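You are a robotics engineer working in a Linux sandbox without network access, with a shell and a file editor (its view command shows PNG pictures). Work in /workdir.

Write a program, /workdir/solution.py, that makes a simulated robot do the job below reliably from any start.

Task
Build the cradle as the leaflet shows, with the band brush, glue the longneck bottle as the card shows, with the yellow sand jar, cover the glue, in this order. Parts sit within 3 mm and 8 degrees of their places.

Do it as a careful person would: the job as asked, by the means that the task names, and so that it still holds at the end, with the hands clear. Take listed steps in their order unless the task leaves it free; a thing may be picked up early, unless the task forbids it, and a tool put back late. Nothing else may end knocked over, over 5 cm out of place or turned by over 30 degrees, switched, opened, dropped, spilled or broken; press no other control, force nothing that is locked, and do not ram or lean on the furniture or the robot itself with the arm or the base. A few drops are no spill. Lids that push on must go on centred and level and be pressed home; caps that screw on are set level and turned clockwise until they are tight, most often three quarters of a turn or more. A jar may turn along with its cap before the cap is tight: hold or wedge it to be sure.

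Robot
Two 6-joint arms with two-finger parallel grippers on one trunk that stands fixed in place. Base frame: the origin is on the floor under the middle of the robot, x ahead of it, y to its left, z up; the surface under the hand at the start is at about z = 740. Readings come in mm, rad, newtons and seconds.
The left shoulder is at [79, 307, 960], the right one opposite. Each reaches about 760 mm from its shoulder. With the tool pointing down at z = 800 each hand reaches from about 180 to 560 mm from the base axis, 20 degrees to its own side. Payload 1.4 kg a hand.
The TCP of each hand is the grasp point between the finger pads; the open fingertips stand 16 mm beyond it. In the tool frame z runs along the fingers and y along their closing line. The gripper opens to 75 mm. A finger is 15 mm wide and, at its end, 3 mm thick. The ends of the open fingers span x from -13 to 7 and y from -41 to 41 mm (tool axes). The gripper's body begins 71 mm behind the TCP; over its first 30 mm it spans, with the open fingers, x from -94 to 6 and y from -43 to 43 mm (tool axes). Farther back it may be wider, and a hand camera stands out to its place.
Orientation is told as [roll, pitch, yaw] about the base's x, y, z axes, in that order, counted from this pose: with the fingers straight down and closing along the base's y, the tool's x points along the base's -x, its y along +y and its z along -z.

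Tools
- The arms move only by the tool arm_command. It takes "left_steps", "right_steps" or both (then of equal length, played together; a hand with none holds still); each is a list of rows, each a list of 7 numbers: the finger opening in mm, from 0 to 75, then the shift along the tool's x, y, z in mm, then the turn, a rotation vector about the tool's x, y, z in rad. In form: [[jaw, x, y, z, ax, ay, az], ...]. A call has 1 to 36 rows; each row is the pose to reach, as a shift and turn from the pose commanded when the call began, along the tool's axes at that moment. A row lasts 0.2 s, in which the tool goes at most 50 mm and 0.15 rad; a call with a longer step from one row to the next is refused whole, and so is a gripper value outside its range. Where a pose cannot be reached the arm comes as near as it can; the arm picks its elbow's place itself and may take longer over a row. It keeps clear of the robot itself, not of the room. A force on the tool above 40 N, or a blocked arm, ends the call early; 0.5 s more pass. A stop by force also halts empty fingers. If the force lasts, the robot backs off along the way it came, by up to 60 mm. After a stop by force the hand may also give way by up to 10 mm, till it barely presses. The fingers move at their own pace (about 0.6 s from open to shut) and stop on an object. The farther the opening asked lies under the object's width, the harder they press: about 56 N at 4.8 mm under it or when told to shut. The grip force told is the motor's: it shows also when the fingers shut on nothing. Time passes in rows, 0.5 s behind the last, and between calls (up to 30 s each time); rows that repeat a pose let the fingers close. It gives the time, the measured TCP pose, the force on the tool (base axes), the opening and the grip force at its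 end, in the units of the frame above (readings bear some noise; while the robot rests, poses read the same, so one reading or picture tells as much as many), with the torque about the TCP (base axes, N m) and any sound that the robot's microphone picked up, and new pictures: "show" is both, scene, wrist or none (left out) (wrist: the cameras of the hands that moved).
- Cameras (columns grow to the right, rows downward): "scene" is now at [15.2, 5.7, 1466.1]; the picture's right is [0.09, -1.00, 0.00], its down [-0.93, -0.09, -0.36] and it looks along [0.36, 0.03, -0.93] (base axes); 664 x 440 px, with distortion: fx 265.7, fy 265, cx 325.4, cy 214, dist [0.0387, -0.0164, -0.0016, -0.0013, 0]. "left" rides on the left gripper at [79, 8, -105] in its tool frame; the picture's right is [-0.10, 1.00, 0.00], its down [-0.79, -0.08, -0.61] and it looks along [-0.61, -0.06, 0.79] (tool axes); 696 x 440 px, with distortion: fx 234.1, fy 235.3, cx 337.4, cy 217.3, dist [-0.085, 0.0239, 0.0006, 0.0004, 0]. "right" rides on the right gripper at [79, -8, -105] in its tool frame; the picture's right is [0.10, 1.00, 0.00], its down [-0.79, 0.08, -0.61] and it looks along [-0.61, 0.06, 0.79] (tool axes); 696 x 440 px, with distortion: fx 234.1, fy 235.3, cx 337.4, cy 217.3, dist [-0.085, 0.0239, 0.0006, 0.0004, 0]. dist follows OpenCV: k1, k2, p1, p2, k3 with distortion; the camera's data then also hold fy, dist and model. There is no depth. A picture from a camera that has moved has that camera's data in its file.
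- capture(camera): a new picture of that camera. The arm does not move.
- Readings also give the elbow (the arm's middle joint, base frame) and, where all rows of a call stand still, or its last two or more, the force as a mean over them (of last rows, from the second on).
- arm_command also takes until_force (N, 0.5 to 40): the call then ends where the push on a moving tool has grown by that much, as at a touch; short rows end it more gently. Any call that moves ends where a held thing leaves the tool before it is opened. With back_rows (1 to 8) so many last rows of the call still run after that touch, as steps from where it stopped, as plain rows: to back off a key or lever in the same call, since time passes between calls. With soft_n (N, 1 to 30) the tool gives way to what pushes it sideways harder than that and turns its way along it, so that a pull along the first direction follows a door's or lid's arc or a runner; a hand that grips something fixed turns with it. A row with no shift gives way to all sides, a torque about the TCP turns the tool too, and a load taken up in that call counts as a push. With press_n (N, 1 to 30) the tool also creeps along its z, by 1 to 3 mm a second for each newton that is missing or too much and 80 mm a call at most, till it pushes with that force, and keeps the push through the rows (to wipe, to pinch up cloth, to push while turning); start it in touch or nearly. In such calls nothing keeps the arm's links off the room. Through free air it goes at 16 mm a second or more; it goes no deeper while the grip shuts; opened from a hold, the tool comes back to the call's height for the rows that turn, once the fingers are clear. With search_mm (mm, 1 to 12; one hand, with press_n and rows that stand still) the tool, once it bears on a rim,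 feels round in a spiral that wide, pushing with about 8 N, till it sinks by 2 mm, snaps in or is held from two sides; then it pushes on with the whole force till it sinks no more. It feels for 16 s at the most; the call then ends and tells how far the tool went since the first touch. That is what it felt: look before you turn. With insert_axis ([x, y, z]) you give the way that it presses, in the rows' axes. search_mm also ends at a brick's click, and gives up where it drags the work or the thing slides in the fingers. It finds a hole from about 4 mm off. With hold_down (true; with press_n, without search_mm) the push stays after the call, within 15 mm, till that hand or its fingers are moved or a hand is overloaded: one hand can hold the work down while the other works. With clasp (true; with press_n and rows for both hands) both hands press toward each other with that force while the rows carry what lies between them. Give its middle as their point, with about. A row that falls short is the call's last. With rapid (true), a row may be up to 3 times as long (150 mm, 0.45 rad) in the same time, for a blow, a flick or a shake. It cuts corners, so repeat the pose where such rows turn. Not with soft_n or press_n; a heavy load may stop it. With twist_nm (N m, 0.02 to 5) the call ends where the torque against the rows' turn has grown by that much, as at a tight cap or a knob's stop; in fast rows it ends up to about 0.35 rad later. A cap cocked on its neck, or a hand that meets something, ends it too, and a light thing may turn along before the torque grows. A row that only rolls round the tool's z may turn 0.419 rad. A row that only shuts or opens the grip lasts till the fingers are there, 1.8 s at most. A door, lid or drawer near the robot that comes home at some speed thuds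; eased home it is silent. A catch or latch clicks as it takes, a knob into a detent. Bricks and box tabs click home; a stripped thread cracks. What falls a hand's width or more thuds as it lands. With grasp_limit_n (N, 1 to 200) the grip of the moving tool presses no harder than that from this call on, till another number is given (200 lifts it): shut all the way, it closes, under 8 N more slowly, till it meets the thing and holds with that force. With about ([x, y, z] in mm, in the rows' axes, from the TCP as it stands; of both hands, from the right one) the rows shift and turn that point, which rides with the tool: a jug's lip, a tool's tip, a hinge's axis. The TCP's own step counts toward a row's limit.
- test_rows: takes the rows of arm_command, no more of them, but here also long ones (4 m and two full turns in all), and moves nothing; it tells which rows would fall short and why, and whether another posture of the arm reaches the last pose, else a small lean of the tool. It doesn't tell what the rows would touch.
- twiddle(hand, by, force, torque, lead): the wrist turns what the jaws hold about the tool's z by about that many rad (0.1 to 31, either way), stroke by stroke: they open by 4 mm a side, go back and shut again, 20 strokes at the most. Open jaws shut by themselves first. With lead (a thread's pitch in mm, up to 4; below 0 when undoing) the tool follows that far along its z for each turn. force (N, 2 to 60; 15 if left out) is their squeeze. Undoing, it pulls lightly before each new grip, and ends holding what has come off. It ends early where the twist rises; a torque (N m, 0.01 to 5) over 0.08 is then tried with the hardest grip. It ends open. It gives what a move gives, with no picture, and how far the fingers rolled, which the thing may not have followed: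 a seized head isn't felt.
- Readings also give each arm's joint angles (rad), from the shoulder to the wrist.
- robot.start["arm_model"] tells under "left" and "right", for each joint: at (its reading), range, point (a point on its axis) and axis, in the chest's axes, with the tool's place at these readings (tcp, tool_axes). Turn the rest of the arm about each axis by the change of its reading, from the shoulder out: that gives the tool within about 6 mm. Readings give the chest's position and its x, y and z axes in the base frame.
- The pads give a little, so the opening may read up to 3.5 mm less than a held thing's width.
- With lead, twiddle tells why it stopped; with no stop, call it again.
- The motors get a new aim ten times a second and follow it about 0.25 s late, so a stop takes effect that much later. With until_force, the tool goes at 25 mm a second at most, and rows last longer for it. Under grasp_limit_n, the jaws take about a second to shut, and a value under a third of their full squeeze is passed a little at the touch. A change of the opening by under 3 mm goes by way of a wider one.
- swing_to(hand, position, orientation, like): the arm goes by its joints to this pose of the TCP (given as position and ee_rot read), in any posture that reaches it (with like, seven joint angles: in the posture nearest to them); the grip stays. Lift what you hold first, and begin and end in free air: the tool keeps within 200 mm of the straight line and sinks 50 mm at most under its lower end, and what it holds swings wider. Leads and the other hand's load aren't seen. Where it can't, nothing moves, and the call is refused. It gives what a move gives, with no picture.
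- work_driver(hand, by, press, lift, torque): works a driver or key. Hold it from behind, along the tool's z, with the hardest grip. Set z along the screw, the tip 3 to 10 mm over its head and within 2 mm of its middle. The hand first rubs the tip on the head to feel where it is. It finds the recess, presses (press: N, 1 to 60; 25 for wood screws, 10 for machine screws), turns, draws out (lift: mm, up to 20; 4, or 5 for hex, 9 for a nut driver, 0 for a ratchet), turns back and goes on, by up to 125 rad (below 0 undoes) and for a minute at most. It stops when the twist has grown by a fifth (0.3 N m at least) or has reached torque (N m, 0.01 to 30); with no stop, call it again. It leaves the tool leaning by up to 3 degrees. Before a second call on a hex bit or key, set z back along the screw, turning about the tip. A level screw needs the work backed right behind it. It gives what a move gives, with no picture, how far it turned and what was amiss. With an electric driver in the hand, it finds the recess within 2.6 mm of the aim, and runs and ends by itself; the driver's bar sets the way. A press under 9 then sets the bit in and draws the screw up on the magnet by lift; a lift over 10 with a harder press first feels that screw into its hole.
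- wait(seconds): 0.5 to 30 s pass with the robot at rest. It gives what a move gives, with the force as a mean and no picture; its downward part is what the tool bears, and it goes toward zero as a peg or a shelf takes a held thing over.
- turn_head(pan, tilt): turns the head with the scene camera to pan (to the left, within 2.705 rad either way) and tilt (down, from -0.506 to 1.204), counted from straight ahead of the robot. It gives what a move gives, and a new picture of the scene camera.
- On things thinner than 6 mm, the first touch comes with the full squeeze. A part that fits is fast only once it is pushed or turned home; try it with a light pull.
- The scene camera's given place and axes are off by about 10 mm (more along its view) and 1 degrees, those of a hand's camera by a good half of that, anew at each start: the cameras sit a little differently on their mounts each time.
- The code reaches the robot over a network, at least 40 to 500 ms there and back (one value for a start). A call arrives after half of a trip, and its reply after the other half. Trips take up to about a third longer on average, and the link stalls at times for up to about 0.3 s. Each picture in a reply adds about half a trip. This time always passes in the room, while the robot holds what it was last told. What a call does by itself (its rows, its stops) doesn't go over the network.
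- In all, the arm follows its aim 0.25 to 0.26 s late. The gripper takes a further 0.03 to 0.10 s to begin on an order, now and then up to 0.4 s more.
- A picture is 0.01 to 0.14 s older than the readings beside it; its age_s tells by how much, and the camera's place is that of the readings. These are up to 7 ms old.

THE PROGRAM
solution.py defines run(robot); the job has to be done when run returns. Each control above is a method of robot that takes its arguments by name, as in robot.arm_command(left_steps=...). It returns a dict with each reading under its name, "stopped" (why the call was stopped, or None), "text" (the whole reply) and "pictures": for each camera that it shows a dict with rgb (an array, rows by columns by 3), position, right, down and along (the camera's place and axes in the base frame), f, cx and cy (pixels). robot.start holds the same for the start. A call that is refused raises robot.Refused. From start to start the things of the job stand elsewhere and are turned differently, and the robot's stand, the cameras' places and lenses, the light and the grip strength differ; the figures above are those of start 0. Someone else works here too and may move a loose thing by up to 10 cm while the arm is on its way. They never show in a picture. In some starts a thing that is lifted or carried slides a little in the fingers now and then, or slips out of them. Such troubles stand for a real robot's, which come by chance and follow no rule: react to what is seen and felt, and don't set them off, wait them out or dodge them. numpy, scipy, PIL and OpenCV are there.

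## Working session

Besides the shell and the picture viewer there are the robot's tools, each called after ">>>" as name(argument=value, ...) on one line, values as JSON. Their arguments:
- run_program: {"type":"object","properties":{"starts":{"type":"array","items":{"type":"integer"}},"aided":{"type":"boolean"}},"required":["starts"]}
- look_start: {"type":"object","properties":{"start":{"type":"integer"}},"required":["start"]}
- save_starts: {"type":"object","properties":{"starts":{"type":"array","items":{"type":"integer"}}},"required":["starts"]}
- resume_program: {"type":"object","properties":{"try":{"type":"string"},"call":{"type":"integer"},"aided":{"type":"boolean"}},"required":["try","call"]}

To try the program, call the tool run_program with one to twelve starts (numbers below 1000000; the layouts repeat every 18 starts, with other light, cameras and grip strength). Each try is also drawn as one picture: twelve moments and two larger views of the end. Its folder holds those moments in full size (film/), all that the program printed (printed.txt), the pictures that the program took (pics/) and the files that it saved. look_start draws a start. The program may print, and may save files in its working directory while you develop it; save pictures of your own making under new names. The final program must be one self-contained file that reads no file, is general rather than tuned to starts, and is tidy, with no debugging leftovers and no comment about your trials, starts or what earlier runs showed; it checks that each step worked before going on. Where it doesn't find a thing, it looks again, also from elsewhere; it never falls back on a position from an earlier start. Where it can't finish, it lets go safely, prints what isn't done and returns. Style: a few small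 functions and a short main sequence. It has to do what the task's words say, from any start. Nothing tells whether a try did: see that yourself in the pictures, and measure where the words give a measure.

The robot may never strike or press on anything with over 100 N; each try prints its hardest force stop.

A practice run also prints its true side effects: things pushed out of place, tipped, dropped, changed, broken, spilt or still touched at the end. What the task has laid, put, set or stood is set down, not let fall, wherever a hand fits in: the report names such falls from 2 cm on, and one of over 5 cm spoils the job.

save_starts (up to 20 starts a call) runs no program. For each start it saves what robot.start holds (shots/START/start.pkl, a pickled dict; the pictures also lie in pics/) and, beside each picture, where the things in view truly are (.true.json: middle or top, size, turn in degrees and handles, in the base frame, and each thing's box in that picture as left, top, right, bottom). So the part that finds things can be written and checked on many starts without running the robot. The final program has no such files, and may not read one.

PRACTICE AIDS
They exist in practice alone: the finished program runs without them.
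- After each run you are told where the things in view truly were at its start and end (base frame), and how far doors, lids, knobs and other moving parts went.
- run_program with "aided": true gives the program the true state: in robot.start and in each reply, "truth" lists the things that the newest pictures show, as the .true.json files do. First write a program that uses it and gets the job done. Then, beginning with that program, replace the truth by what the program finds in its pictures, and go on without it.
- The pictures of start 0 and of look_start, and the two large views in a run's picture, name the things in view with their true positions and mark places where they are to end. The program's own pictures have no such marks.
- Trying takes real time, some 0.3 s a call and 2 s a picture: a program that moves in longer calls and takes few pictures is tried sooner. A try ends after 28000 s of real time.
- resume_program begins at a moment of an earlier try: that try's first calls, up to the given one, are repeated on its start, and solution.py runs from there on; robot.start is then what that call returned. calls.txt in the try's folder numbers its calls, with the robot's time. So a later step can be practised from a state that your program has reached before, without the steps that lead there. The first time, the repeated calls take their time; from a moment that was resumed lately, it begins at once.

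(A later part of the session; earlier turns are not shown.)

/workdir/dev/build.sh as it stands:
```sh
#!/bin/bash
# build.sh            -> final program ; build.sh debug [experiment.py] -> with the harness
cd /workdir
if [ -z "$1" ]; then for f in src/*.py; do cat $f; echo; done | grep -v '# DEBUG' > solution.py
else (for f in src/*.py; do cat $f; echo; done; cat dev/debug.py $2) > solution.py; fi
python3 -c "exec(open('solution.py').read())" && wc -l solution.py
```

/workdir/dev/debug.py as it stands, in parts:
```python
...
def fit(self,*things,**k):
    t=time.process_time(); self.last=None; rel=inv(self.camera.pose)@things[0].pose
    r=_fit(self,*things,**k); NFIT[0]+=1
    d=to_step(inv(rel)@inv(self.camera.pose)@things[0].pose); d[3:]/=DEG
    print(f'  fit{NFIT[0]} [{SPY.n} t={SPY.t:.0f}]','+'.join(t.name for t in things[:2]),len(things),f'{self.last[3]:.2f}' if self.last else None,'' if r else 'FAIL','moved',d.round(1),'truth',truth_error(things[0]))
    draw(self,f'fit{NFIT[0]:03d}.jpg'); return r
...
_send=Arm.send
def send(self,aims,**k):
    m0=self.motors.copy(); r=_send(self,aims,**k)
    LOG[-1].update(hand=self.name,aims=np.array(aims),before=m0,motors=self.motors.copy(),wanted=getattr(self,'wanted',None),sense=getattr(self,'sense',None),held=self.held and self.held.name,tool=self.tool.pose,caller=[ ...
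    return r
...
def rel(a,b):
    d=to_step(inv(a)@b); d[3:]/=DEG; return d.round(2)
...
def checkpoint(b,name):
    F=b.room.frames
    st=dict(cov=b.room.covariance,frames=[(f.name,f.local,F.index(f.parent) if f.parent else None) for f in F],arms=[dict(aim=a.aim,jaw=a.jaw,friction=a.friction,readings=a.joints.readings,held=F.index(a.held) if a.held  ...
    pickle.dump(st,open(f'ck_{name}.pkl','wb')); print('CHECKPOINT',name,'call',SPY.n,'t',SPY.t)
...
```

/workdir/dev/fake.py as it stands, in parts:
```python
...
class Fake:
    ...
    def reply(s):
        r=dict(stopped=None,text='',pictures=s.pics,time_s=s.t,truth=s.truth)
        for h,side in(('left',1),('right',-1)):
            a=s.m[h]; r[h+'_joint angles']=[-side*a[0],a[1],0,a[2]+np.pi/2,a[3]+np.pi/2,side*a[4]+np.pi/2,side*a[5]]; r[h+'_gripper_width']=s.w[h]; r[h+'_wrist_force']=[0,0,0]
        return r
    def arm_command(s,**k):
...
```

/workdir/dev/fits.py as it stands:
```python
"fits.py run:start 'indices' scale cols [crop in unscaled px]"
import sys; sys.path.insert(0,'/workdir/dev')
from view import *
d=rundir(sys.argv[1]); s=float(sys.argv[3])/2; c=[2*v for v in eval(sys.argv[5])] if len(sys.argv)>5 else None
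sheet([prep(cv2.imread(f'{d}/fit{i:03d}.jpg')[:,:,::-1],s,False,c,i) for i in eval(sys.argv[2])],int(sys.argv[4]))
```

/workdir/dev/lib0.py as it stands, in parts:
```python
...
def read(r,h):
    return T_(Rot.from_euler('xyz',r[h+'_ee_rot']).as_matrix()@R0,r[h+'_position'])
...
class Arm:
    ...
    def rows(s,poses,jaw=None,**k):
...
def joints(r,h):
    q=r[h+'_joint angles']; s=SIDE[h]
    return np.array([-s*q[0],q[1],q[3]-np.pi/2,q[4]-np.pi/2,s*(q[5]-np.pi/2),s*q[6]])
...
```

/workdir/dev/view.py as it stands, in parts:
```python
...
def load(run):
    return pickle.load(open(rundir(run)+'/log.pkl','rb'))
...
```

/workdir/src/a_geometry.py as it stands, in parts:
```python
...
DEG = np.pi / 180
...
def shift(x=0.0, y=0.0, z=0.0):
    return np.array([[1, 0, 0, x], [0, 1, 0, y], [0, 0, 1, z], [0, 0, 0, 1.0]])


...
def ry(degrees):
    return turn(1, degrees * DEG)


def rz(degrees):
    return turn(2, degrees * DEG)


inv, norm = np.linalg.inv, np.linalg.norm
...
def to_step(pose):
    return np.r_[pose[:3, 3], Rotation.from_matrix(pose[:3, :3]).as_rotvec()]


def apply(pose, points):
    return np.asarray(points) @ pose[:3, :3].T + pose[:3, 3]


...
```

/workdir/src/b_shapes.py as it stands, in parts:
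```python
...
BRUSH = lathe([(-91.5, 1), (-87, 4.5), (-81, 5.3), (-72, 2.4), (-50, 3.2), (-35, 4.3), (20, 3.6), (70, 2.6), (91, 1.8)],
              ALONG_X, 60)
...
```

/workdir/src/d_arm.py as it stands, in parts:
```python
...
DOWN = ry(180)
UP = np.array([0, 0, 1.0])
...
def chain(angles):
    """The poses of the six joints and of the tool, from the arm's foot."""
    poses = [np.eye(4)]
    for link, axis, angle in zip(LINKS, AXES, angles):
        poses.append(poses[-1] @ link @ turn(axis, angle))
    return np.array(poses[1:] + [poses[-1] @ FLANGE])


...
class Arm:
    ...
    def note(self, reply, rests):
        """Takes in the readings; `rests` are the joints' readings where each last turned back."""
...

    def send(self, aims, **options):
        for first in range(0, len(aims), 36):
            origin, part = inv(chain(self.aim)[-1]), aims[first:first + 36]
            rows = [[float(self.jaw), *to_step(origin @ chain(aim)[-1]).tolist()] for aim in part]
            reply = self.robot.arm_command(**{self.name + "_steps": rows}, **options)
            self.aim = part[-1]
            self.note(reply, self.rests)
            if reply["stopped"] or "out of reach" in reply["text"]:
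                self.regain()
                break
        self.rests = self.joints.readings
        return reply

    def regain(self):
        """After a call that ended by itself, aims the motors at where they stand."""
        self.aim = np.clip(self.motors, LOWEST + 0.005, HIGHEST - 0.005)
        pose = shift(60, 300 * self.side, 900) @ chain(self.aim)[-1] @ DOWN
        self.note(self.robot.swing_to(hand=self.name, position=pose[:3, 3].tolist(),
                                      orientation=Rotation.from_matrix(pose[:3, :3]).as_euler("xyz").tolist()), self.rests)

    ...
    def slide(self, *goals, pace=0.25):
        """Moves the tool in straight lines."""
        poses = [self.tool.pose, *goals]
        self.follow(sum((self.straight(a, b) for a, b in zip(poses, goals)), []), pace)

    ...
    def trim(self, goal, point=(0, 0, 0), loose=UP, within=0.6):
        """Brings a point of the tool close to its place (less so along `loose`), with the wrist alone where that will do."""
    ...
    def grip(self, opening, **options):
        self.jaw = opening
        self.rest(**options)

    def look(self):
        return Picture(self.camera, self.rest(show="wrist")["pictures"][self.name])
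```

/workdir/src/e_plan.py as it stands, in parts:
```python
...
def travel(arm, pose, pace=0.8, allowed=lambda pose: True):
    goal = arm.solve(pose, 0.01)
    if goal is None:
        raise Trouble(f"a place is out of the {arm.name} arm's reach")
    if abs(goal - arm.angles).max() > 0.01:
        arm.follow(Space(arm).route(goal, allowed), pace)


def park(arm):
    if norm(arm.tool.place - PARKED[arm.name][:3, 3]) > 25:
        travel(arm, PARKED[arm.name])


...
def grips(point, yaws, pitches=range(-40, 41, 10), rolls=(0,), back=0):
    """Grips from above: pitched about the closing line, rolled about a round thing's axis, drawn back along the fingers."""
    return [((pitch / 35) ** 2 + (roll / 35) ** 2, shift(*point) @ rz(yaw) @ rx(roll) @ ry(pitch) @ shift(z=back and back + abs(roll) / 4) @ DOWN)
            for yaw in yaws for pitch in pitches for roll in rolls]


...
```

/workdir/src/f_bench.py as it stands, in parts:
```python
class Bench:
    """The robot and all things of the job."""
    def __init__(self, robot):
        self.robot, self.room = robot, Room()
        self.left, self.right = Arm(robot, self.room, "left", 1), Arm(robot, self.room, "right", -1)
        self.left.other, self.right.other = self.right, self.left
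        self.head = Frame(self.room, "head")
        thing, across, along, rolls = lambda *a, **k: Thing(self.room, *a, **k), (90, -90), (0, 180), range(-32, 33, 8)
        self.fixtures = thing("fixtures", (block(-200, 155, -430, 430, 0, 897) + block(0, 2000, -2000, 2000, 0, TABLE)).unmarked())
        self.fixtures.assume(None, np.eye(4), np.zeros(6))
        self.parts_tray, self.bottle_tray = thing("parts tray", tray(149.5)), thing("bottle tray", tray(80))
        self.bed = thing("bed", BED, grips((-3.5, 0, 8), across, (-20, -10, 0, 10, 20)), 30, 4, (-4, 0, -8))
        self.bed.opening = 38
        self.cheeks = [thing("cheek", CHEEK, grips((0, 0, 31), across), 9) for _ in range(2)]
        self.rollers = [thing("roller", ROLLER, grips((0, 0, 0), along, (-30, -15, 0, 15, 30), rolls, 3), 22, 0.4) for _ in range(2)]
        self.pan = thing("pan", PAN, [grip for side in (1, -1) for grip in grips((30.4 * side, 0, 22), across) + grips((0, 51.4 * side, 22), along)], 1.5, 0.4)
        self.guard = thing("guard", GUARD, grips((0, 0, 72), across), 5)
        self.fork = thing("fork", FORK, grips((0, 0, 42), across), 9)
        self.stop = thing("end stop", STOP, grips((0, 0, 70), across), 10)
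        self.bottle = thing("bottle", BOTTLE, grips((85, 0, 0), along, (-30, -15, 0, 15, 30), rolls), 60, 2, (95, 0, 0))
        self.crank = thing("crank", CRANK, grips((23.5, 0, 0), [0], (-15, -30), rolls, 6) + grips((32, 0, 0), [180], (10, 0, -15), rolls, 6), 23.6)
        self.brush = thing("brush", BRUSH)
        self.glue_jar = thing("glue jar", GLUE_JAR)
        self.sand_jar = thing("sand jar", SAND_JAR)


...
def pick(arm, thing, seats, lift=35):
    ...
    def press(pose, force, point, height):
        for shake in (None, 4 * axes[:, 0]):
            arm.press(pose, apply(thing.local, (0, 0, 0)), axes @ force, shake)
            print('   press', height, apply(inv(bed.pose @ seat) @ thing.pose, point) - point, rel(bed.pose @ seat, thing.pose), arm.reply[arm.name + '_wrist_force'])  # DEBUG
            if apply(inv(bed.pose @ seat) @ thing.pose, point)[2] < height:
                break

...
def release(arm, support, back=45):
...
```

```bash
cd /workdir && cut -c1-220 runs/011_start1/out.txt | sed -n '1,22p;/===== roller/,$p'; echo; echo; sed -n '/===== bottle/,$p' runs/011_start5/out.txt | cut -c1-250; echo; sed -n '/CHECKPOINT bottle/,$p' runs/011_start23/out.txt | cut -c1-280
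```

```text
  fit1 [2 t=2] gripper 1 0.85  moved [-3.2 -5.5  7.8  0.8  0.   0.2] truth 
  fit2 [4 t=5] gripper 1 0.85  moved [-0.7 -3.5  0.5 -0.3  0.4  0.6] truth 
  easiest grip the bed 5.28
  fit3 [7 t=12] bed 1 0.80  moved [11.8 -6.   0.  -3.3 -1.1 -1.1] truth [-3.5  2.8 -0. ]
  easiest grip the bed 5.33
  fit4 [9 t=14] bed 1 0.78  moved [-1.6 -0.3  0.9  0.1  0.1  0.3] truth [-3.3  2.4 -0. ]
  fit5 [11 t=18] bed 1 0.84  moved [ 0.3 -0.8 -0.6 -0.2 -0.2 -0. ] truth [-3.3  2.3 -0. ]
bed in hand 29.5
   bed way 0
  fit6 [21 t=36] bed 1 0.79  moved [-0.7  1.5  0.2  0.1  0.9 -0.2] truth [-2.8  1.9  0. ]
===== cheek
  easiest grip the cheek 3.25
  fit7 [24 t=46] cheek+parts tray 8 0.82  moved [-0.7 -6.1  4.8 -1.1  1.   0.8] truth [-1.3  1.7 -0. ]
  easiest grip the cheek 3.3
  fit8 [26 t=48] cheek 1 0.84  moved [-0.1  0.5  0.8  0.   0.4 -0. ] truth [-1.6  1.8 -0. ]
  fit9 [28 t=52] cheek 1 0.82  moved [ 0.5 -0.2  0.2  0.   0.1  0.1] truth [-1.8  2.  -0. ]
in hand [   4.37    0.07   31.52  122.44 -122.51  -10.2 ] 8.1
  easiest bring the cheek 1.41
  easiest see the cheek 3.63
  fit10 [36 t=67] bed 1 0.94  moved [ 1.8  2.7  1.7 -0.1 -0.4  0.1] truth [-2.1  1.3 -0. ]
  fit11 [36 t=67] bed 1 0.76  moved [ 0.5  1.  -1.9 -0.1 -0.   0.2] truth [-2.2  1.2  0. ]
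  fit12 [36 t=67] cheek 1 0.65  moved [-0.   0.7  0.1 -0.5  0.5  0. ] truth [-1.7  2.  -0.7]
===== roller
  easiest grip the roller 5.14
  fit33 [81 t=147] roller+parts tray 6 0.81  moved [ 0.2  0.1 -1.5 -0.2 -0.1 -0.2] truth [-4.6  3.   0. ]
  easiest grip the roller 6.03
  fit34 [83 t=153] roller 1 0.92  moved [-0.3 -0.4  0.3 -0.  -0.1  0. ] truth [-4.5  2.8 -0. ]
  fit35 [85 t=156] roller 1 0.84  moved [-1.1 -0.6  0.   0.  -0.2  0. ] truth [-4.2  2.5 -0. ]
in hand [  0.25   0.07   2.57 171.74  -0.09  -1.42] 20.9
  easiest bring the roller 1.58
   [91 t=164] arm_command {'stopped': 'stopped in row 10 (left hand): the held thing left the tool; the commanded pose is now the measured one', 'heard': 'thud', 'stopped in row 10 (left hand)': 'the held thing left the 
Traceback (most recent call last):
  File "solution.py", line 1047, in run
    try: (globals().get('experiment') or _run)(Spy(robot))
         ~~~~~~~~~~~~~~~~~~~~~~~~~~~~~~~~~~~~~^^^^^^^^^^^^
  File "solution.py", line 1068, in experiment
    seat=bring(A,bed,seats,shift(z=60 if A is R else 40))
  File "solution.py", line 920, in bring
    travel(arm, support.pose @ hover @ seat @ grip)
    ~~~~~~^^^^^^^^^^^^^^^^^^^^^^^^^^^^^^^^^^^^^^^^^
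  File "solution.py", line 769, in travel
    arm.follow(Space(arm).route(goal, allowed), pace)
    ~~~~~~~~~~^^^^^^^^^^^^^^^^^^^^^^^^^^^^^^^^^^^^^^^
  File "solution.py", line 627, in follow
    raise Trouble(f"the {self.name} arm stopped: {reply['stopped']}")
<run_path>.Trouble: the left arm stopped: stopped in row 10 (left hand): the held thing left the tool; the commanded pose is now the measured one
END calls 92 t 164.9 cpu 15


===== bottle
CHECKPOINT parts call 224 t 435.7
  easiest grip the bottle 5.13
  fit107 [226 t=443] bottle+bottle tray 3 0.75  moved [ 1.6  0.9  0.9  0.  -0.   0. ] truth [-2.8  3.   0.1]
  easiest grip the bottle 5.1
  fit108 [228 t=447] bottle 1 0.74  moved [ 1.2  0.5 -1.5 -0.1 -0.5 -0.2] truth [-3.1  3.3 -0. ]
  fit109 [230 t=450] bottle 1 0.74  moved [-0.4 -1.4  1.   0.1 -0.1 -0. ] truth [-2.7  3.1 -0.1]
in hand [  84.66    1.07   -1.96    0.07 -179.58  -11.92] 59.4
  easiest bring the bottle 2.08
  easiest see the bottle 4.31
  fit110 [237 t=467] bed 1 0.93  moved [-0.5  0.2  1.1  0.1  0.  -0.1] truth [-2.8  1.4  0. ]
  fit111 [237 t=467] bed 1 0.73  moved [ 0.3 -0.9  0.4 -0.1 -0.1 -0. ] truth [-2.8  1.4  0. ]
  fit112 [237 t=467] bottle 1 0.39  moved [-2.1  0.1 12.6  0.   3.  -1.1] truth [-2.6  0.4 -5.8]
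  fit113 [237 t=467] bottle 1 0.51  moved [ 1.5 -3.3 -1.7  0.2 -0.2  0.6] truth [-4.4 -0.4 -4.9]
  fit114 [240 t=471] bed 1 0.93  moved [-0.1  1.8  0.1  0.1 -0.  -0. ] truth [-2.6  1.4  0. ]
  fit115 [240 t=471] bed 1 0.71  moved [-0.3 -0.5  0.4 -0.   0.1  0.1] truth [-2.6  1.4  0. ]
  fit116 [240 t=471] bottle 1 0.41  moved [-2.1  0.5  1.4 -0.1  1.4 -0.2] truth [-4.2  0.5 -3.8]
  fit117 [240 t=471] bottle 1 0.50  moved [ 0.1 -2.6 -3.4  0.9 -1.8  1.6] truth [-3.6  0.3 -3.9]
trim [-0.11 -2.22 13.43  0.64 -0.22 -0.04]
down [-0.64 -2.94  6.98 -0.87  0.29 -0.04]
  fit118 [246 t=480] bottle+bed 2 0.46  moved [ 2.   0.8 -7.3 -0.1  1.9 -0.5] truth [-7.1  1.4  4.1]
  fit119 [247 t=482] bottle+bed 2 0.78  moved [ 1.4  2.5 -0.3 -2.1 -1.9  0.9] truth [-2.9  0.3  0.5]
released [  2.12  -1.08   0.45 -11.11   0.4    0.63]
CHECKPOINT bottle call 247 t 481.5
  easiest grip the crank 13.58
  fit120 [250 t=491] crank 1 0.89  moved [ 1.7 -0.1 -1.4 -4.8  0.  -0.2] truth [-3.2  1.8  2.1]
Traceback (most recent call last):
  File "solution.py", line 1047, in run
    try: (globals().get('experiment') or _run)(Spy(robot))
         ~~~~~~~~~~~~~~~~~~~~~~~~~~~~~~~~~~~~~^^^^^^^^^^^^
  File "solution.py", line 1078, in experiment
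    pick(A,th,[b.bottle.pose@l for l in seats]); print('in hand',rel(np.eye(4),th.local),A.opening)
    ~~~~^^^^^^^^^^^^^^^^^^^^^^^^^^^^^^^^^^^^^^^
  File "solution.py", line 883, in pick
    grip = choose_grip(arm, thing, seats, lift)
  File "solution.py", line 872, in choose_grip
    return easiest([(cost + slant(seat @ grip), grip, seat) for cost, grip in thing.grips for seat in seats if slant(seat @ grip) < 3],
           ~~~~~~~^^^^^^^^^^^^^^^^^^^^^^^^^^^^^^^^^^^^^^^^^^^^^^^^^^^^^^^^^^^^^^^^^^^^^^^^^^^^^^^^^^^^^^^^^^^^^^^^^^^^^^^^^^^^^^^^^^^^^
  File "solution.py", line 784, in easiest
    raise Trouble(f"found no way to {what}")
<run_path>.Trouble: found no way to grip the crank
END calls 250 t 490.7 cpu 45

CHECKPOINT bottle call 252 t 531.6
  easiest grip the crank 8.41
  fit120 [255 t=541] crank 1 0.86  moved [ 2.3 -0.3 -1.6 -5.4 -0.6 -0.1] truth [-3.4  1.8  2. ]
  easiest grip the crank 14.63
  fit121 [257 t=545] crank 1 0.80  moved [-0.5  0.4  0.7 -1.  -0.5  0. ] truth [-3.2  1.8  1.5]
  fit122 [259 t=549] crank 1 0.79  moved [-0.8 -0.4 -0.3  0.2  0.1  0. ] truth [-3.   2.   1.7]
in hand [  23.8     0.91    1.68   -1.24 -163.94  -10.31] 22.6
  easiest bring the crank 4.21
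  easiest see the crank 8.51
  fit123 [267 t=569] bottle 1 0.66  moved [ 0.6  0.6  1.8 -0.1 -0.   0.1] truth [-2.1 -1.3  3.5]
  fit124 [267 t=569] bottle 1 0.33 FAIL moved [-0. -0. -0. -0.  0.  0.] truth [-2.1 -1.3  3.5]
  fit125 [267 t=569] crank 1 0.54  moved [-1.5 -1.6  5.7  0.2 -0.2 -0.8] truth [ 1.   0.9 -2.5]
  fit126 [267 t=569] crank 1 0.64  moved [-1.2 -0.3 -2.3 -0.3  1.1 -0.2] truth [-1.   2.2 -0.4]
  fit127 [270 t=574] bed 1 0.95  moved [ 0.2  0.6  0.7  0.  -0.   0. ] truth [-2.3  1.5  0. ]
  fit128 [270 t=574] bed 1 0.68  moved [-0.1  0.2  0.   0.   0.1 -0. ] truth [-2.3  1.5  0. ]
  fit129 [270 t=574] crank 1 0.52  moved [ 0.   0.1 -1.1  0.2 -0.7  0. ] truth [-3.   2.1 -0.5]
  fit130 [270 t=574] crank 1 0.62  moved [ 0.2 -0.1  1.1 -0.1  1.   0.2] truth [-2.8  1.9 -0.9]
trim [16.02  0.26 -0.11 -0.45  1.22  0.78]
CHECKPOINT crank call 272 t 576.8
  fit131 [274 t=581] bed 1 0.92  moved [-0.   0.5  0.9 -0.  -0.  -0.1] truth [-2.3  1.5  0. ]
push 0 [ 3.15 -0.45  0.86 -0.22 -0.35 -0.01] [1.5, 5.3, -0.5] [('cradle b', [387.0, 42.0, 748.0]), ('longneck', [386.0, 27.0, 809.0]), ('crank co', [383.0, 170.0, 802.0])]
  fit132 [276 t=584] bed 1 0.86  moved [ 0.7  0.   0.3  0.  -0.1 -0. ] truth [-2.3  1.5  0. ]
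push 1 [-1.2  -0.28  0.7  -0.04  0.17  0.28] [1.4, 5.7, -1.5] [('cradle b', [387.0, 42.0, 748.0]), ('longneck', [386.0, 27.0, 809.0]), ('crank co', [383.0, 166.0, 801.0])]
  fit133 [278 t=587] bed 1 0.87  moved [-0.1  0.3 -0.3  0.1  0.  -0. ] truth [-2.3  1.5  0. ]
push 2 [-1.2  -0.27  0.49 -0.06  0.21  0.29] [-2.6, -3.4, 0.2] [('cradle b', [387.0, 42.0, 748.0]), ('longneck', [386.0, 27.0, 809.0]), ('crank co', [384.0, 166.0, 801.0])]
  fit134 [280 t=590] bed 1 0.88  moved [-0.2  0.1  0.1 -0.   0.  -0. ] truth [-2.3  1.5  0. ]
push 3 [-1.3  -0.03  0.24 -0.05  0.26  0.23] [-2.6, -3.1, 2.4] [('cradle b', [387.0, 42.0, 748.0]), ('longneck', [386.0, 27.0, 809.0]), ('crank co', [384.0, 166.0, 801.0])]
  fit135 [282 t=592] bed 1 0.83  moved [-0.1  0.4 -0.2  0.   0.   0. ] truth [-2.3  1.5  0. ]
push 4 [-1.76 -0.11  0.3   0.02  0.4   0.28] [-0.5, -0.8, 0.8] [('cradle b', [387.0, 42.0, 748.0]), ('longneck', [386.0, 27.0, 809.0]), ('crank co', [384.0, 165.0, 801.0])]
  fit136 [284 t=595] bed 1 0.80  moved [-1.4 -0.4  0.1 -0.   0.1  0. ] truth [-2.3  1.5  0. ]
push 6 [-5.42 -0.53  0.36 -0.1   1.46  0.52] [-1.1, 2.7, 2.2] [('cradle b', [387.0, 42.0, 748.0]), ('longneck', [386.0, 23.0, 809.0]), ('crank co', [384.0, 161.0, 800.0])]
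   [285 t=597] arm_command {'heard': 'snap'}
  fit137 [286 t=598] bed 1 0.87  moved [-1.5 -0.1  0.4 -0.1  0.2  0. ] truth [-2.3  1.5  0. ]
push 8 [-9.74 -1.43  0.94 -0.23  2.35  0.61] [0.8, 7.4, 1.0] [('cradle b', [387.0, 42.0, 748.0]), ('longneck', [386.0, 20.0, 809.0]), ('crank co', [384.0, 157.0, 801.0])]
  fit138 [288 t=602] bed 1 0.82  moved [-1.7  0.5 -0.6 -0.   0.2  0.1] truth [-2.3  1.5  0. ]
push 11 [-11.09  -1.32   0.91  -0.19   2.73   0.7 ] [1.6, 6.2, 4.4] [('cradle b', [387.0, 42.0, 748.0]), ('longneck', [386.0, 18.0, 809.0]), ('crank co', [384.0, 155.0, 800.0])]
  fit139 [290 t=606] bed 1 0.85  moved [-2.1 -0.5 -0.3 -0.1  0.3  0.1] truth [-2.3  1.5  0. ]
push 14 [-13.44  -1.22   0.89  -0.43   3.25   0.6 ] [0.2, 8.9, 6.3] [('cradle b', [387.0, 42.0, 748.0]), ('longneck', [385.0, 16.0, 810.0]), ('crank co', [384.0, 153.0, 800.0])]
  fit140 [294 t=612] crank+bed 2 0.66  moved [-0.5  0.9 -0.3  0.8 -0.1  0.8] truth [-2.4  2.3 -1.7]
  fit141 [295 t=613] crank+bed 2 0.77  moved [ 1.4 -1.5 -0.4 -0.6 -1.8 -0.5] truth [-2.3  2.  -1.5]
released [-10.87  -1.6    0.85  -0.27   0.56   0.25]
CHECKPOINT built call 295 t 613.1
END calls 295 t 613.1 cpu 48
```

View /workdir/runs/011_start23/film.png

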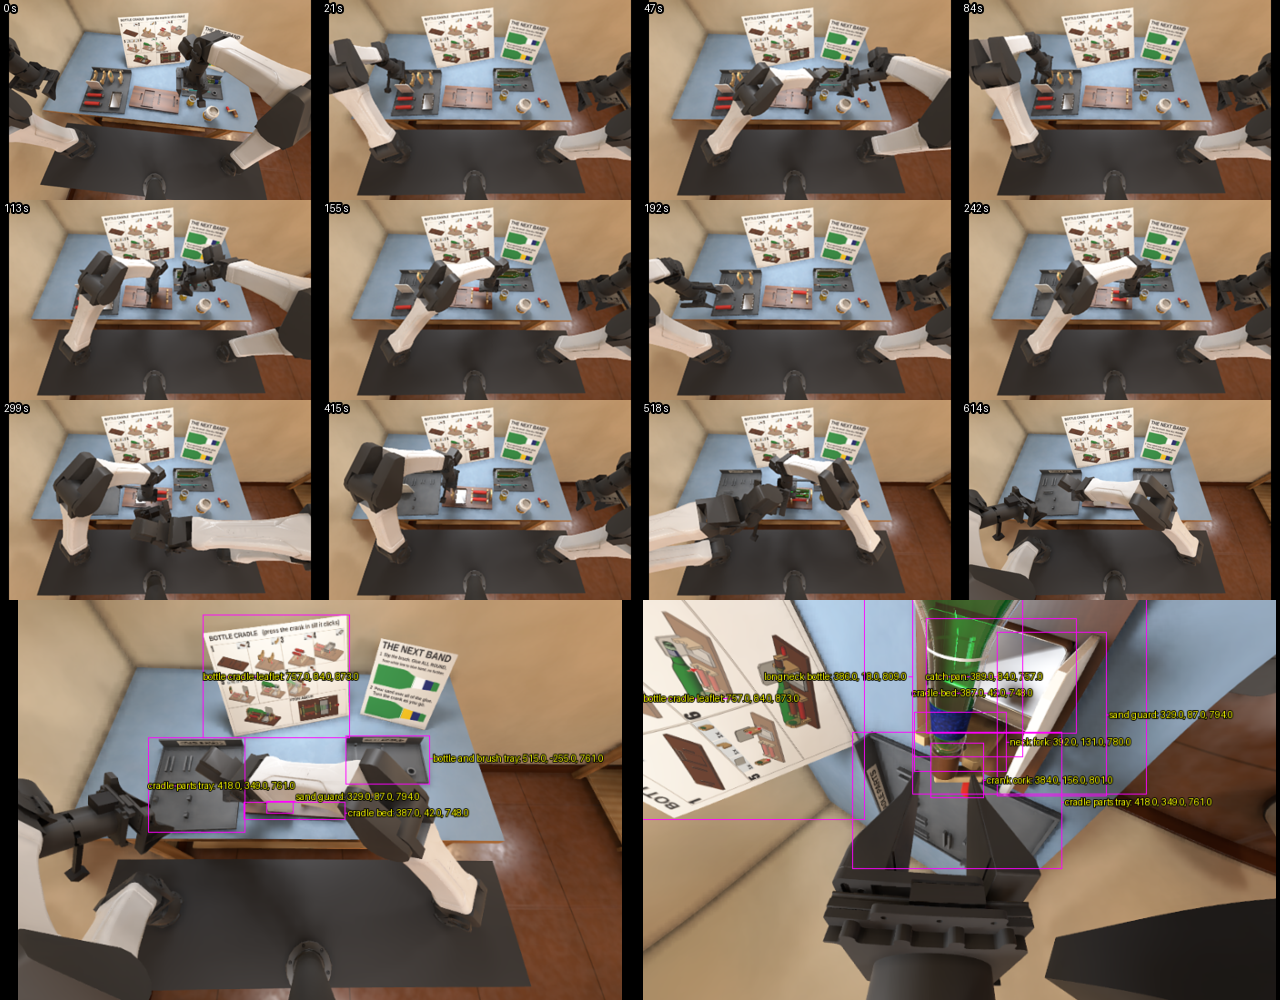

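```bash
cd /workdir
python3 - <<'E'
import sys; sys.path.insert(0,'dev')
from view import *
L=load('11:1')
for r in L[86:]:
    print(r['n'],r['call'],r.get('time_s'),r.get('left_position'),r.get('left_gripper_width'),len(r['args'].get('left_steps',[])),[t['centre'] for t in r.get('truth',[]) or [] if t['name']=='rubber roller'])
print(L[91]['text'][:600])
print(np.round(L[91]['args']['left_steps'],1))
E
python3 dev/fits.py 11:5 "[112,113,116,117,118,119]" 1 2
```

```text
86 arm_command 157.3 [379.2, 431.0, 762.1] 37.9 1 [[324.0, 427.0, 762.0], [378.0, 431.0, 762.0]]
87 arm_command 158.1 [378.9, 430.3, 762.3] 37.9 1 [[324.0, 427.0, 762.0], [378.0, 431.0, 762.0]]
88 arm_command 158.9 [377.8, 429.6, 762.4] 37.9 1 [[324.0, 427.0, 762.0], [378.0, 431.0, 762.0]]
89 arm_command 159.9 [377.7, 429.9, 762.4] 20.9 1 [[323.0, 427.0, 762.0], [378.0, 431.0, 762.0]]
90 arm_command 161.5 [379.6, 430.5, 799.1] 20.9 5 [[323.0, 427.0, 762.0], [379.0, 432.0, 798.0]]
91 arm_command 164.1 [396.1, 354.0, 869.7] 0.0 36 [[323.0, 427.0, 762.0], [351.0, 406.0, 757.0]]
92 swing_to 164.9 [395.3, 355.0, 869.0] 0.0 0 [[323.0, 427.0, 762.0], [351.0, 406.0, 757.0]]
time_s: 164.1
left_position: [396.1, 354.0, 869.7]
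left_ee_rot: [-0.056, -0.08, 0.895]
left_wrist_force: [1.0, 0.7, 0.3]
left_wrist_torque: [-0.05, -0.03, 0.0]
left_gripper_width: 0.0
left_finger_force: 41.1
left_joint angles: [-0.236, 0.374, 0.0, 1.817, 0.855, 1.576, 0.658]
left_elbow: [173.0, 326.9, 1205.8]
right_position: [232.7, -461.6, 976.7]
right_ee_rot: [0.04, 0.054, -0.028]
right_wrist_force: [-0.2, 0.4, -0.6]
right_wrist_torque: [0.0, -0.01, 0.0]
right_gripper_width: 74.6
right_finger_force: 0.1
right_joint angles: [-0.646, 0.058, 0.0, 1.791, 1.361, 1.569, -0.616]
right_elbow: [88.0,
[[ 0.000e+00  1.150e+01  2.310e+01 -2.130e+01 -1.000e-01  0.000e+00
   1.000e-01]
 [ 0.000e+00  1.170e+01  1.430e+01 -5.560e+01 -1.000e-01  0.000e+00
   1.000e-01]
 [ 0.000e+00  2.180e+01  7.600e+00 -6.230e+01 -0.000e+00  0.000e+00
   2.000e-01]
 [ 0.000e+00  3.450e+01  8.500e+00 -5.090e+01 -1.000e-01  0.000e+00
   4.000e-01]
 [ 0.000e+00  4.520e+01  3.700e+00 -5.290e+01 -1.000e-01  0.000e+00
   5.000e-01]
 [ 0.000e+00  5.600e+01 -9.000e-01 -5.490e+01 -1.000e-01  0.000e+00
   6.000e-01]
 [ 0.000e+00  6.690e+01 -5.100e+00 -5.700e+01 -1.000e-01  0.000e+00
   7.000e-01]
 [ 0.000e+00  7.800e+01 -9.200e+00 -5.910e+01 -0.000e+00  0.000e+00
   8.000e-01]
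 [ 0.000e+00  8.910e+01 -1.300e+01 -6.130e+01 -0.000e+00  0.000e+00
   9.000e-01]
 [ 0.000e+00  1.004e+02 -1.650e+01 -6.350e+01 -0.000e+00  0.000e+00
   1.000e+00]
 [ 0.000e+00  1.119e+02 -1.990e+01 -6.580e+01 -0.000e+00  0.000e+00
   1.100e+00]
 [ 0.000e+00  1.235e+02 -2.300e+01 -6.810e+01 -0.000e+00  0.000e+00
   1.200e+00]
 [ 0.000e+00  1.353e+02 -2.590e+01 -7.050e+01 -0.000e+00  0.000e+00
   1.400e+00]
 [ 0.000e+00  1.474e+02 -2.860e+01 -7.300e+01  0.000e+00  0.000e+00
   1.500e+00]
 [ 0.000e+00  1.597e+02 -3.100e+01 -7.550e+01  0.000e+00  0.000e+00
   1.600e+00]
 [ 0.000e+00  1.722e+02 -3.320e+01 -7.810e+01  0.000e+00  0.000e+00
   1.700e+00]
 [ 0.000e+00  1.850e+02 -3.510e+01 -8.080e+01  0.000e+00  0.000e+00
   1.800e+00]
 [ 0.000e+00  1.982e+02 -3.670e+01 -8.360e+01  1.000e-01  0.000e+00
   1.900e+00]
 [ 0.000e+00  2.117e+02 -3.790e+01 -8.650e+01  1.000e-01  0.000e+00
   2.000e+00]
 [ 0.000e+00  2.254e+02 -3.880e+01 -8.940e+01  1.000e-01  0.000e+00
   2.100e+00]
 [ 0.000e+00  2.396e+02 -3.930e+01 -9.250e+01  1.000e-01  0.000e+00
   2.200e+00]
 [ 0.000e+00  2.541e+02 -3.930e+01 -9.570e+01  1.000e-01  0.000e+00
   2.400e+00]
 [ 0.000e+00  2.690e+02 -3.920e+01 -9.900e+01  1.000e-01  0.000e+00
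   2.500e+00]
 [ 0.000e+00  2.848e+02 -3.940e+01 -1.007e+02  1.000e-01  0.000e+00
   2.600e+00]
 [ 0.000e+00  3.052e+02 -4.490e+01 -9.540e+01  2.000e-01 -0.000e+00
   2.700e+00]
 [ 0.000e+00  3.217e+02 -4.220e+01 -8.880e+01  2.000e-01 -0.000e+00
   2.800e+00]
 [ 0.000e+00  3.384e+02 -3.870e+01 -8.210e+01  2.000e-01 -0.000e+00
   2.900e+00]
 [ 0.000e+00  3.554e+02 -3.440e+01 -7.540e+01  2.000e-01 -0.000e+00
   3.000e+00]
 [ 0.000e+00  3.726e+02 -2.910e+01 -6.870e+01  2.000e-01 -0.000e+00
   3.100e+00]
 [ 0.000e+00  3.899e+02 -2.290e+01 -6.190e+01 -2.000e-01  0.000e+00
  -3.000e+00]
 [ 0.000e+00  4.074e+02 -1.560e+01 -5.510e+01 -2.000e-01  0.000e+00
  -2.900e+00]
 [ 0.000e+00  4.248e+02 -7.300e+00 -4.820e+01 -2.000e-01  0.000e+00
  -2.800e+00]
 [ 0.000e+00  4.421e+02  2.000e+00 -4.130e+01 -2.000e-01  0.000e+00
  -2.700e+00]
 [ 0.000e+00  4.587e+02  1.310e+01 -3.440e+01 -1.000e-01  0.000e+00
  -2.600e+00]
 [ 0.000e+00  4.694e+02  2.130e+01 -2.970e+01 -1.000e-01  0.000e+00
  -2.500e+00]
 [ 0.000e+00  4.745e+02  2.600e+01 -2.730e+01 -1.000e-01  0.000e+00
  -2.500e+00]]
```

View /workdir/tmp/v.png

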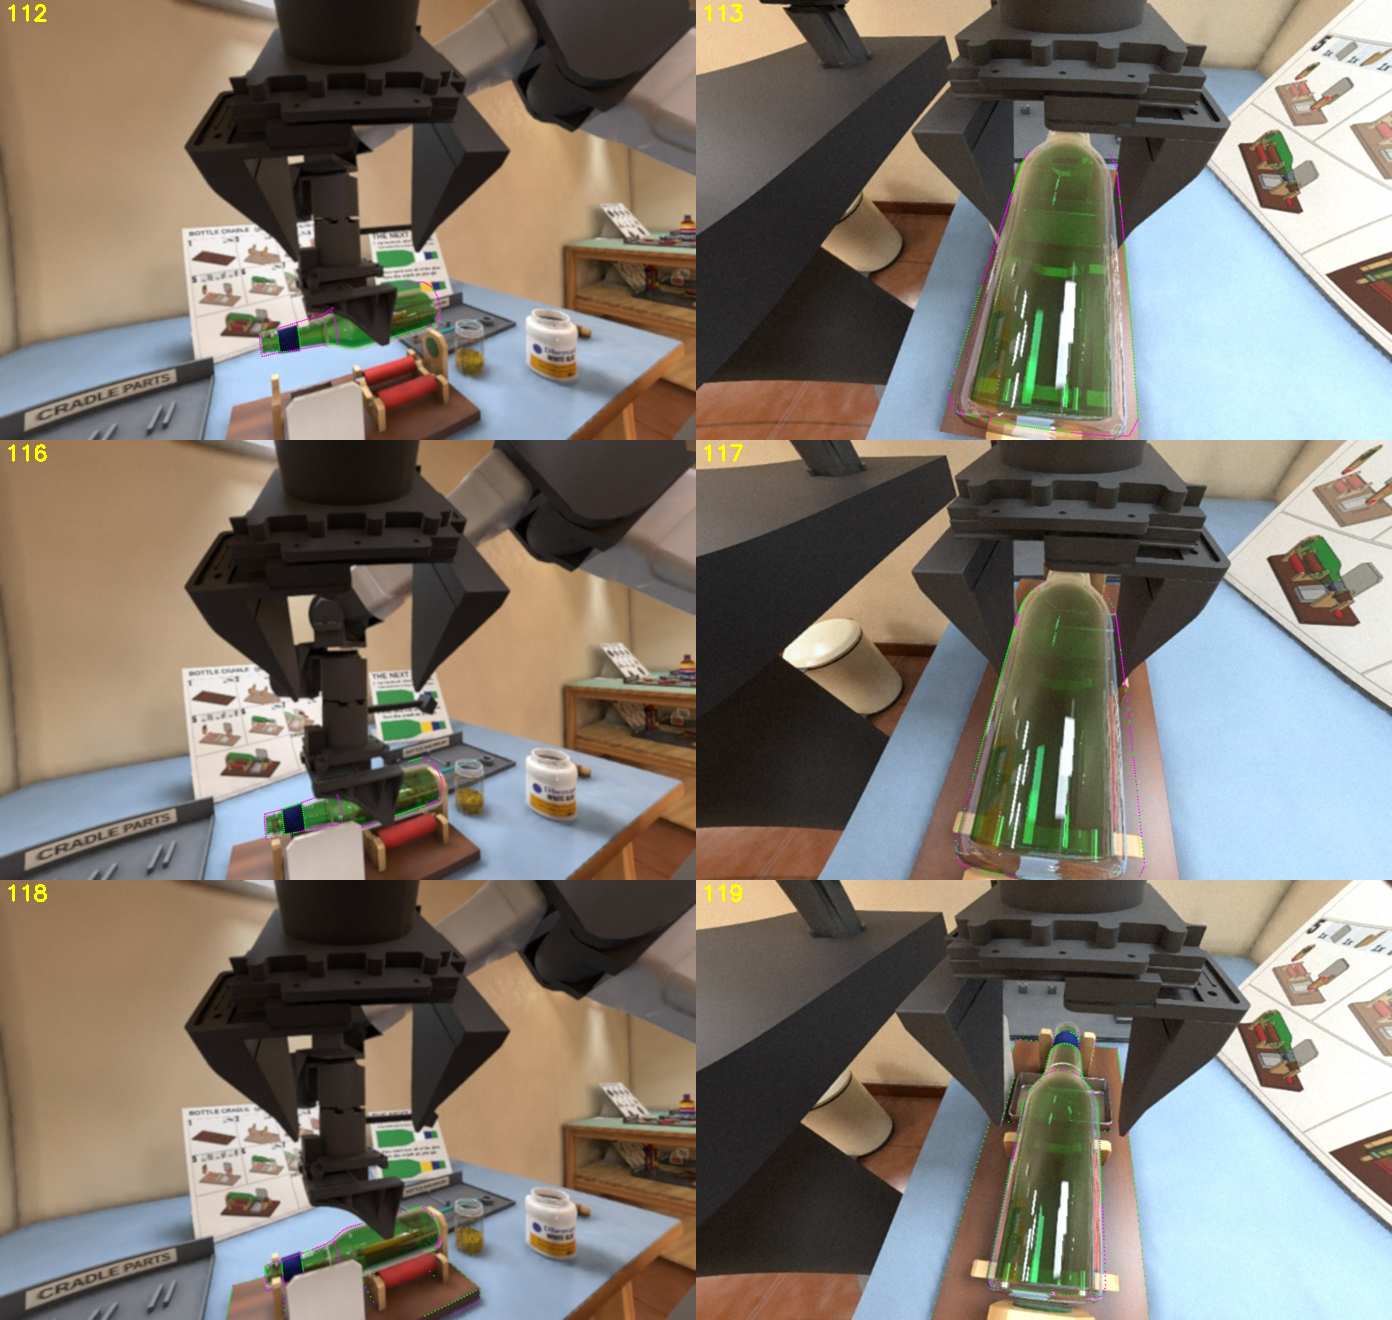

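```bash
cd /workdir && python3 - <<'E'
import re
p='src/d_arm.py'; s=open(p).read()
old=s[s.index("    def send(self, aims, **options):"):s.index("    def regain(self):")]
new='''    def rows(self, aims):
        origin, self.aim = inv(chain(self.aim)[-1]), aims[-1]
        return [[float(self.jaw), *to_step(origin @ chain(aim)[-1]).tolist()] for aim in aims]

    def send(self, aims, beside=None, **options):
        """Plays the motors' aims, and beside them as many for the other arm."""
        plans = {self: aims} if beside is None else {self: aims, self.other: beside}
        for first in range(0, len(aims), 36):
            reply = self.robot.arm_command(**{arm.name + "_steps": arm.rows(plan[first:first + 36])
                                              for arm, plan in plans.items()}, **options)
            for arm in plans:
                arm.note(reply, arm.rests)
            if reply["stopped"] or "out of reach" in reply["text"]:
                for arm in plans:
                    arm.regain()
                break
        for arm in plans:
            arm.rests = arm.joints.readings
        return reply

'''
open(p,'w').write(s.replace(old,new))
p='src/f_bench.py'; s=open(p).read()
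s=s.replace('thing("brush", BRUSH)','thing("brush", BRUSH, grips((0, 0, 0), [0], [35], rolls, 1), 7.6)')
open(p,'w').write(s)
E
sed -i 's/^def send(self,aims,\*\*k):/def send(self,aims,beside=None,**k):/; s/r=_send(self,aims,\*\*k)/r=_send(self,aims,beside,**k)/' dev/debug.py
cat >> dev/debug.py <<'E'
def tr(*names): return [(t['name'][:9],t['centre'],t.get('yaw')) for t in TRUTH['now'] if any(n in t['name'] for n in names)]
def snap(arm,name):
    p=arm.look(); cv2.imwrite(name+'.png',p.rgb[::-1,::-1,::-1]); return p
E
cat > dev/e4.py <<'E'
def experiment(robot):
    b=Bench(robot); L=b.left; R=b.right; bed=b.bed
    restore(b,'/workdir/runs/011_start23/ck_crank.pkl')
    th=b.crank; A=R; ax=b.bottle.pose[:3,0]; g=shift(*(-17*ax))@A.tool.pose
    for f in (2,4,5,6,7,8,9):
        r=A.press(g,th.local[:3,3],-f*(ax+.15*UP)); print(f,r.get('heard'))
        if r.get('heard'): break
    A.slide(g); release(A,b.bottle); L.look().fit(th,bed); A.look().fit(th,bed); print(tr('crank','bottle','stop'))
    park(R)
    def knob():
        k=apply(inv(bed.pose)@th.pose,(61,27.2,0))-(0,0,53); return k,np.arctan2(k[1],k[2])/DEG
    def true_angle():
        c=[t['centre'] for t in TRUTH['now'] if t['name']=='crank cork']; bc=[t['centre'] for t in TRUTH['now'] if t['name']=='longneck bottle']
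        if c and bc: k=(np.array(c[0])-bc[0])@bed.pose[:3,:3]; return k,np.arctan2(k[1],k[2])/DEG
    k,a0=knob(); print('knob',k,a0,true_angle())
    pose=lambda a,ry_=27.2,rz_=27.2: bed.pose@shift(k[0]+4,ry_*np.sin(a*DEG),53+rz_*np.cos(a*DEG))@ry(30)@DOWN
    L.jaw=32; travel(L,pose(a0)@shift(z=-50)); L.look().fit(th,bed); k,a0=knob(); print('knob',k,a0,true_angle())
    L.slide(pose(a0)); L.look().fit(th,bed); L.trim(pose(a0)); L.grip(17)
    a=a0
    for i in range(8):
        b_=(a//90+1)*90 if i==0 else a+90
        L.slide(*[pose(x,32,29) for x in np.linspace(a,b_,10)[1:]],pace=.2); a=b_
        snap(L,f'turn{i}'); print('turn',a,true_angle(),tr('longneck','bed','fork'))
    checkpoint(b,'caged')
    th=b.brush; jar=b.glue_jar
    # brush upright: tip down
    def upright(p,yaw,lean): return shift(*p)@rz(yaw)@ry(-lean)@rz(180)@ry(-90)@shift(91.5)
    dip=lambda h: upright(jar.place+(0,0,h),0,10)
    pick(R,th,[dip(130)]); print('in hand',rel(np.eye(4),th.local),R.opening); R.look().fit(th)
    travel(R,dip(120)@inv(th.local)); p=snap(R,'dip0'); p.fit(jar,need=.3); p.fit(th,need=.3)
    for i,h in enumerate((80,70,60)):
        R.slide(dip(h)@inv(th.local)); snap(R,f'dip{2*i+1}'); R.slide(dip(110)@inv(th.local)); snap(R,f'dip{2*i+2}')
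    checkpoint(b,'dipped')
    spot=lambda x,h: upright(apply(bed.pose,(x,0,53+16.5+h)),50,10)@inv(th.local)
    travel(R,spot(38,25)); R.look().fit(bed); tip=apply(th.local,(-91.5,0,0))
    for i,h in enumerate((6,3,0,-2,-4,-6)):
        R.slide(spot(38,h)); R.trim(spot(38,h),tip); snap(R,f'touchR{i}'); snap(L,f'touchL{i}'); print(h,apply(inv(bed.pose)@R.tool.pose,tip)-(0,0,69.5),R.reply['right_wrist_force'],tr('brush'))
    checkpoint(b,'touch')
    for i in range(4):
        L.slide(*[pose(x,32,29) for x in np.linspace(a,a+90,10)[1:]],pace=.2); a+=90
        snap(L,f'paintL{i}'); snap(R,f'paintR{i}'); print('turn',a,true_angle())
    R.slide(spot(38,30)); snap(L,'endL'); snap(R,'endR')
    print(TRUTH['now'])
E
dev/build.sh debug dev/e4.py
cat > dev/fake_more.py <<'E'
_restore=restore
def restore(b,path):
    _restore(b,path); F=SPY._r
    for a in (b.left,b.right): F.cmd[a.name]=a.aim.copy(); F.m[a.name]=a.joints.readings.copy()
E
python3 dev/fake.py 5 | cut -c1-200 | tail -32
```

```text
1102 solution.py
######## layout 5
2 None
4 None
5 None
6 None
7 None
8 None
9 None
[('end stop', [494.0, 337.0, 789.0], -87.0), ('longneck ', [543.0, -253.0, 779.0], 106.0), ('crank cor', [355.0, -425.0, 751.0], 106.0), ('bottle an', [515.0, -255.0, 761.0], -90.0)]
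knob [149.71  21.22 -11.74] 118.9568217585857 (array([-181.69,  178.65,  -28.03]), np.float64(98.91590604418349))
knob [149.71  21.22 -11.74] 118.9568217585857 (array([-181.69,  178.65,  -28.03]), np.float64(98.91590604418349))
turn 180.0 (array([-181.69,  178.65,  -28.03]), np.float64(98.91590604418349)) [('cradle be', [387.0, 42.0, 748.0], 87.0), ('neck fork', [497.0, 277.0, 780.0], -87.0), ('longneck ', [543.0, -253.0, 77
turn 270.0 (array([-181.69,  178.65,  -28.03]), np.float64(98.91590604418349)) [('cradle be', [387.0, 42.0, 748.0], 87.0), ('neck fork', [497.0, 277.0, 780.0], -87.0), ('longneck ', [543.0, -253.0, 77
turn 360.0 (array([-181.69,  178.65,  -28.03]), np.float64(98.91590604418349)) [('cradle be', [387.0, 42.0, 748.0], 87.0), ('neck fork', [497.0, 277.0, 780.0], -87.0), ('longneck ', [543.0, -253.0, 77
turn 450.0 (array([-181.69,  178.65,  -28.03]), np.float64(98.91590604418349)) [('cradle be', [387.0, 42.0, 748.0], 87.0), ('neck fork', [497.0, 277.0, 780.0], -87.0), ('longneck ', [543.0, -253.0, 77
turn 540.0 (array([-181.69,  178.65,  -28.03]), np.float64(98.91590604418349)) [('cradle be', [387.0, 42.0, 748.0], 87.0), ('neck fork', [497.0, 277.0, 780.0], -87.0), ('longneck ', [543.0, -253.0, 77
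turn 630.0 (array([-181.69,  178.65,  -28.03]), np.float64(98.91590604418349)) [('cradle be', [387.0, 42.0, 748.0], 87.0), ('neck fork', [497.0, 277.0, 780.0], -87.0), ('longneck ', [543.0, -253.0, 77
turn 720.0 (array([-181.69,  178.65,  -28.03]), np.float64(98.91590604418349)) [('cradle be', [387.0, 42.0, 748.0], 87.0), ('neck fork', [497.0, 277.0, 780.0], -87.0), ('longneck ', [543.0, -253.0, 77
turn 810.0 (array([-181.69,  178.65,  -28.03]), np.float64(98.91590604418349)) [('cradle be', [387.0, 42.0, 748.0], 87.0), ('neck fork', [497.0, 277.0, 780.0], -87.0), ('longneck ', [543.0, -253.0, 77
CHECKPOINT caged call 35 t 79.85000000000004
Traceback (most recent call last):
  File "<string>", line 1054, in run
  File "<string>", line 1088, in experiment
  File "<string>", line 885, in pick
  File "<string>", line 879, in choose_grip
  File "<string>", line 791, in easiest
Trouble: found no way to grip the brush
END calls 35 t 79.85000000000004 cpu 3
```

```bash
cd /workdir && sed -i 's/@rz(yaw)@ry(-lean)@rz(180)@ry(-90)/@rz(yaw)@ry(lean)@ry(-90)/; s/g=shift(\*(-17\*ax))/g=shift(*(-19*ax))/' dev/e4.py && dev/build.sh debug dev/e4.py && python3 dev/fake.py 5 | cut -c1-150 | tail -n +19 | head -30
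```

```text
1102 solution.py
turn 810.0 (array([-181.69,  178.65,  -28.03]), np.float64(98.91590604418349)) [('cradle be', [387.0, 42.0, 748.0], 87.0), ('neck fork', [497.0, 277.0
CHECKPOINT caged call 35 t 80.25000000000004
  easiest grip the brush 4.83
  easiest grip the brush 4.83
in hand [  0.18  -0.48   0.41  -0.15 145.07   0.15] 7.6
CHECKPOINT dipped call 58 t 118.3000000000001
6 [37.58  0.05  3.93] [0, 0, 0] [('band brus', [470.0, -213.0, 765.0], 90.0), ('bottle an', [515.0, -255.0, 761.0], -90.0)]
3 [37.84 -0.19  2.55] [0, 0, 0] [('band brus', [470.0, -213.0, 765.0], 90.0), ('bottle an', [515.0, -255.0, 761.0], -90.0)]
0 [37.55 -0.03 -1.65] [0, 0, 0] [('band brus', [470.0, -213.0, 765.0], 90.0), ('bottle an', [515.0, -255.0, 761.0], -90.0)]
-2 [37.74 -0.21 -2.52] [0, 0, 0] [('band brus', [470.0, -213.0, 765.0], 90.0), ('bottle an', [515.0, -255.0, 761.0], -90.0)]
-4 [37.98 -0.42 -3.33] [0, 0, 0] [('band brus', [470.0, -213.0, 765.0], 90.0), ('bottle an', [515.0, -255.0, 761.0], -90.0)]
-6 [37.52 -0.11 -7.32] [0, 0, 0] [('band brus', [470.0, -213.0, 765.0], 90.0), ('bottle an', [515.0, -255.0, 761.0], -90.0)]
CHECKPOINT touch call 78 t 140.29999999999995
turn 900.0 (array([-181.69,  178.65,  -28.03]), np.float64(98.91590604418349))
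turn 990.0 (array([-181.69,  178.65,  -28.03]), np.float64(98.91590604418349))
turn 1080.0 (array([-181.69,  178.65,  -28.03]), np.float64(98.91590604418349))
turn 1170.0 (array([-181.69,  178.65,  -28.03]), np.float64(98.91590604418349))
[{'name': 'cradle bed', 'centre': [387.0, 42.0, 748.0], 'size': [300.0, 144.0, 16.0], 'yaw': 87.0, 'tilt': 0, 'foot_top_z': [740.0, 756.0], 'box': [31
END calls 93 t 160.54999999999984 cpu 5
```

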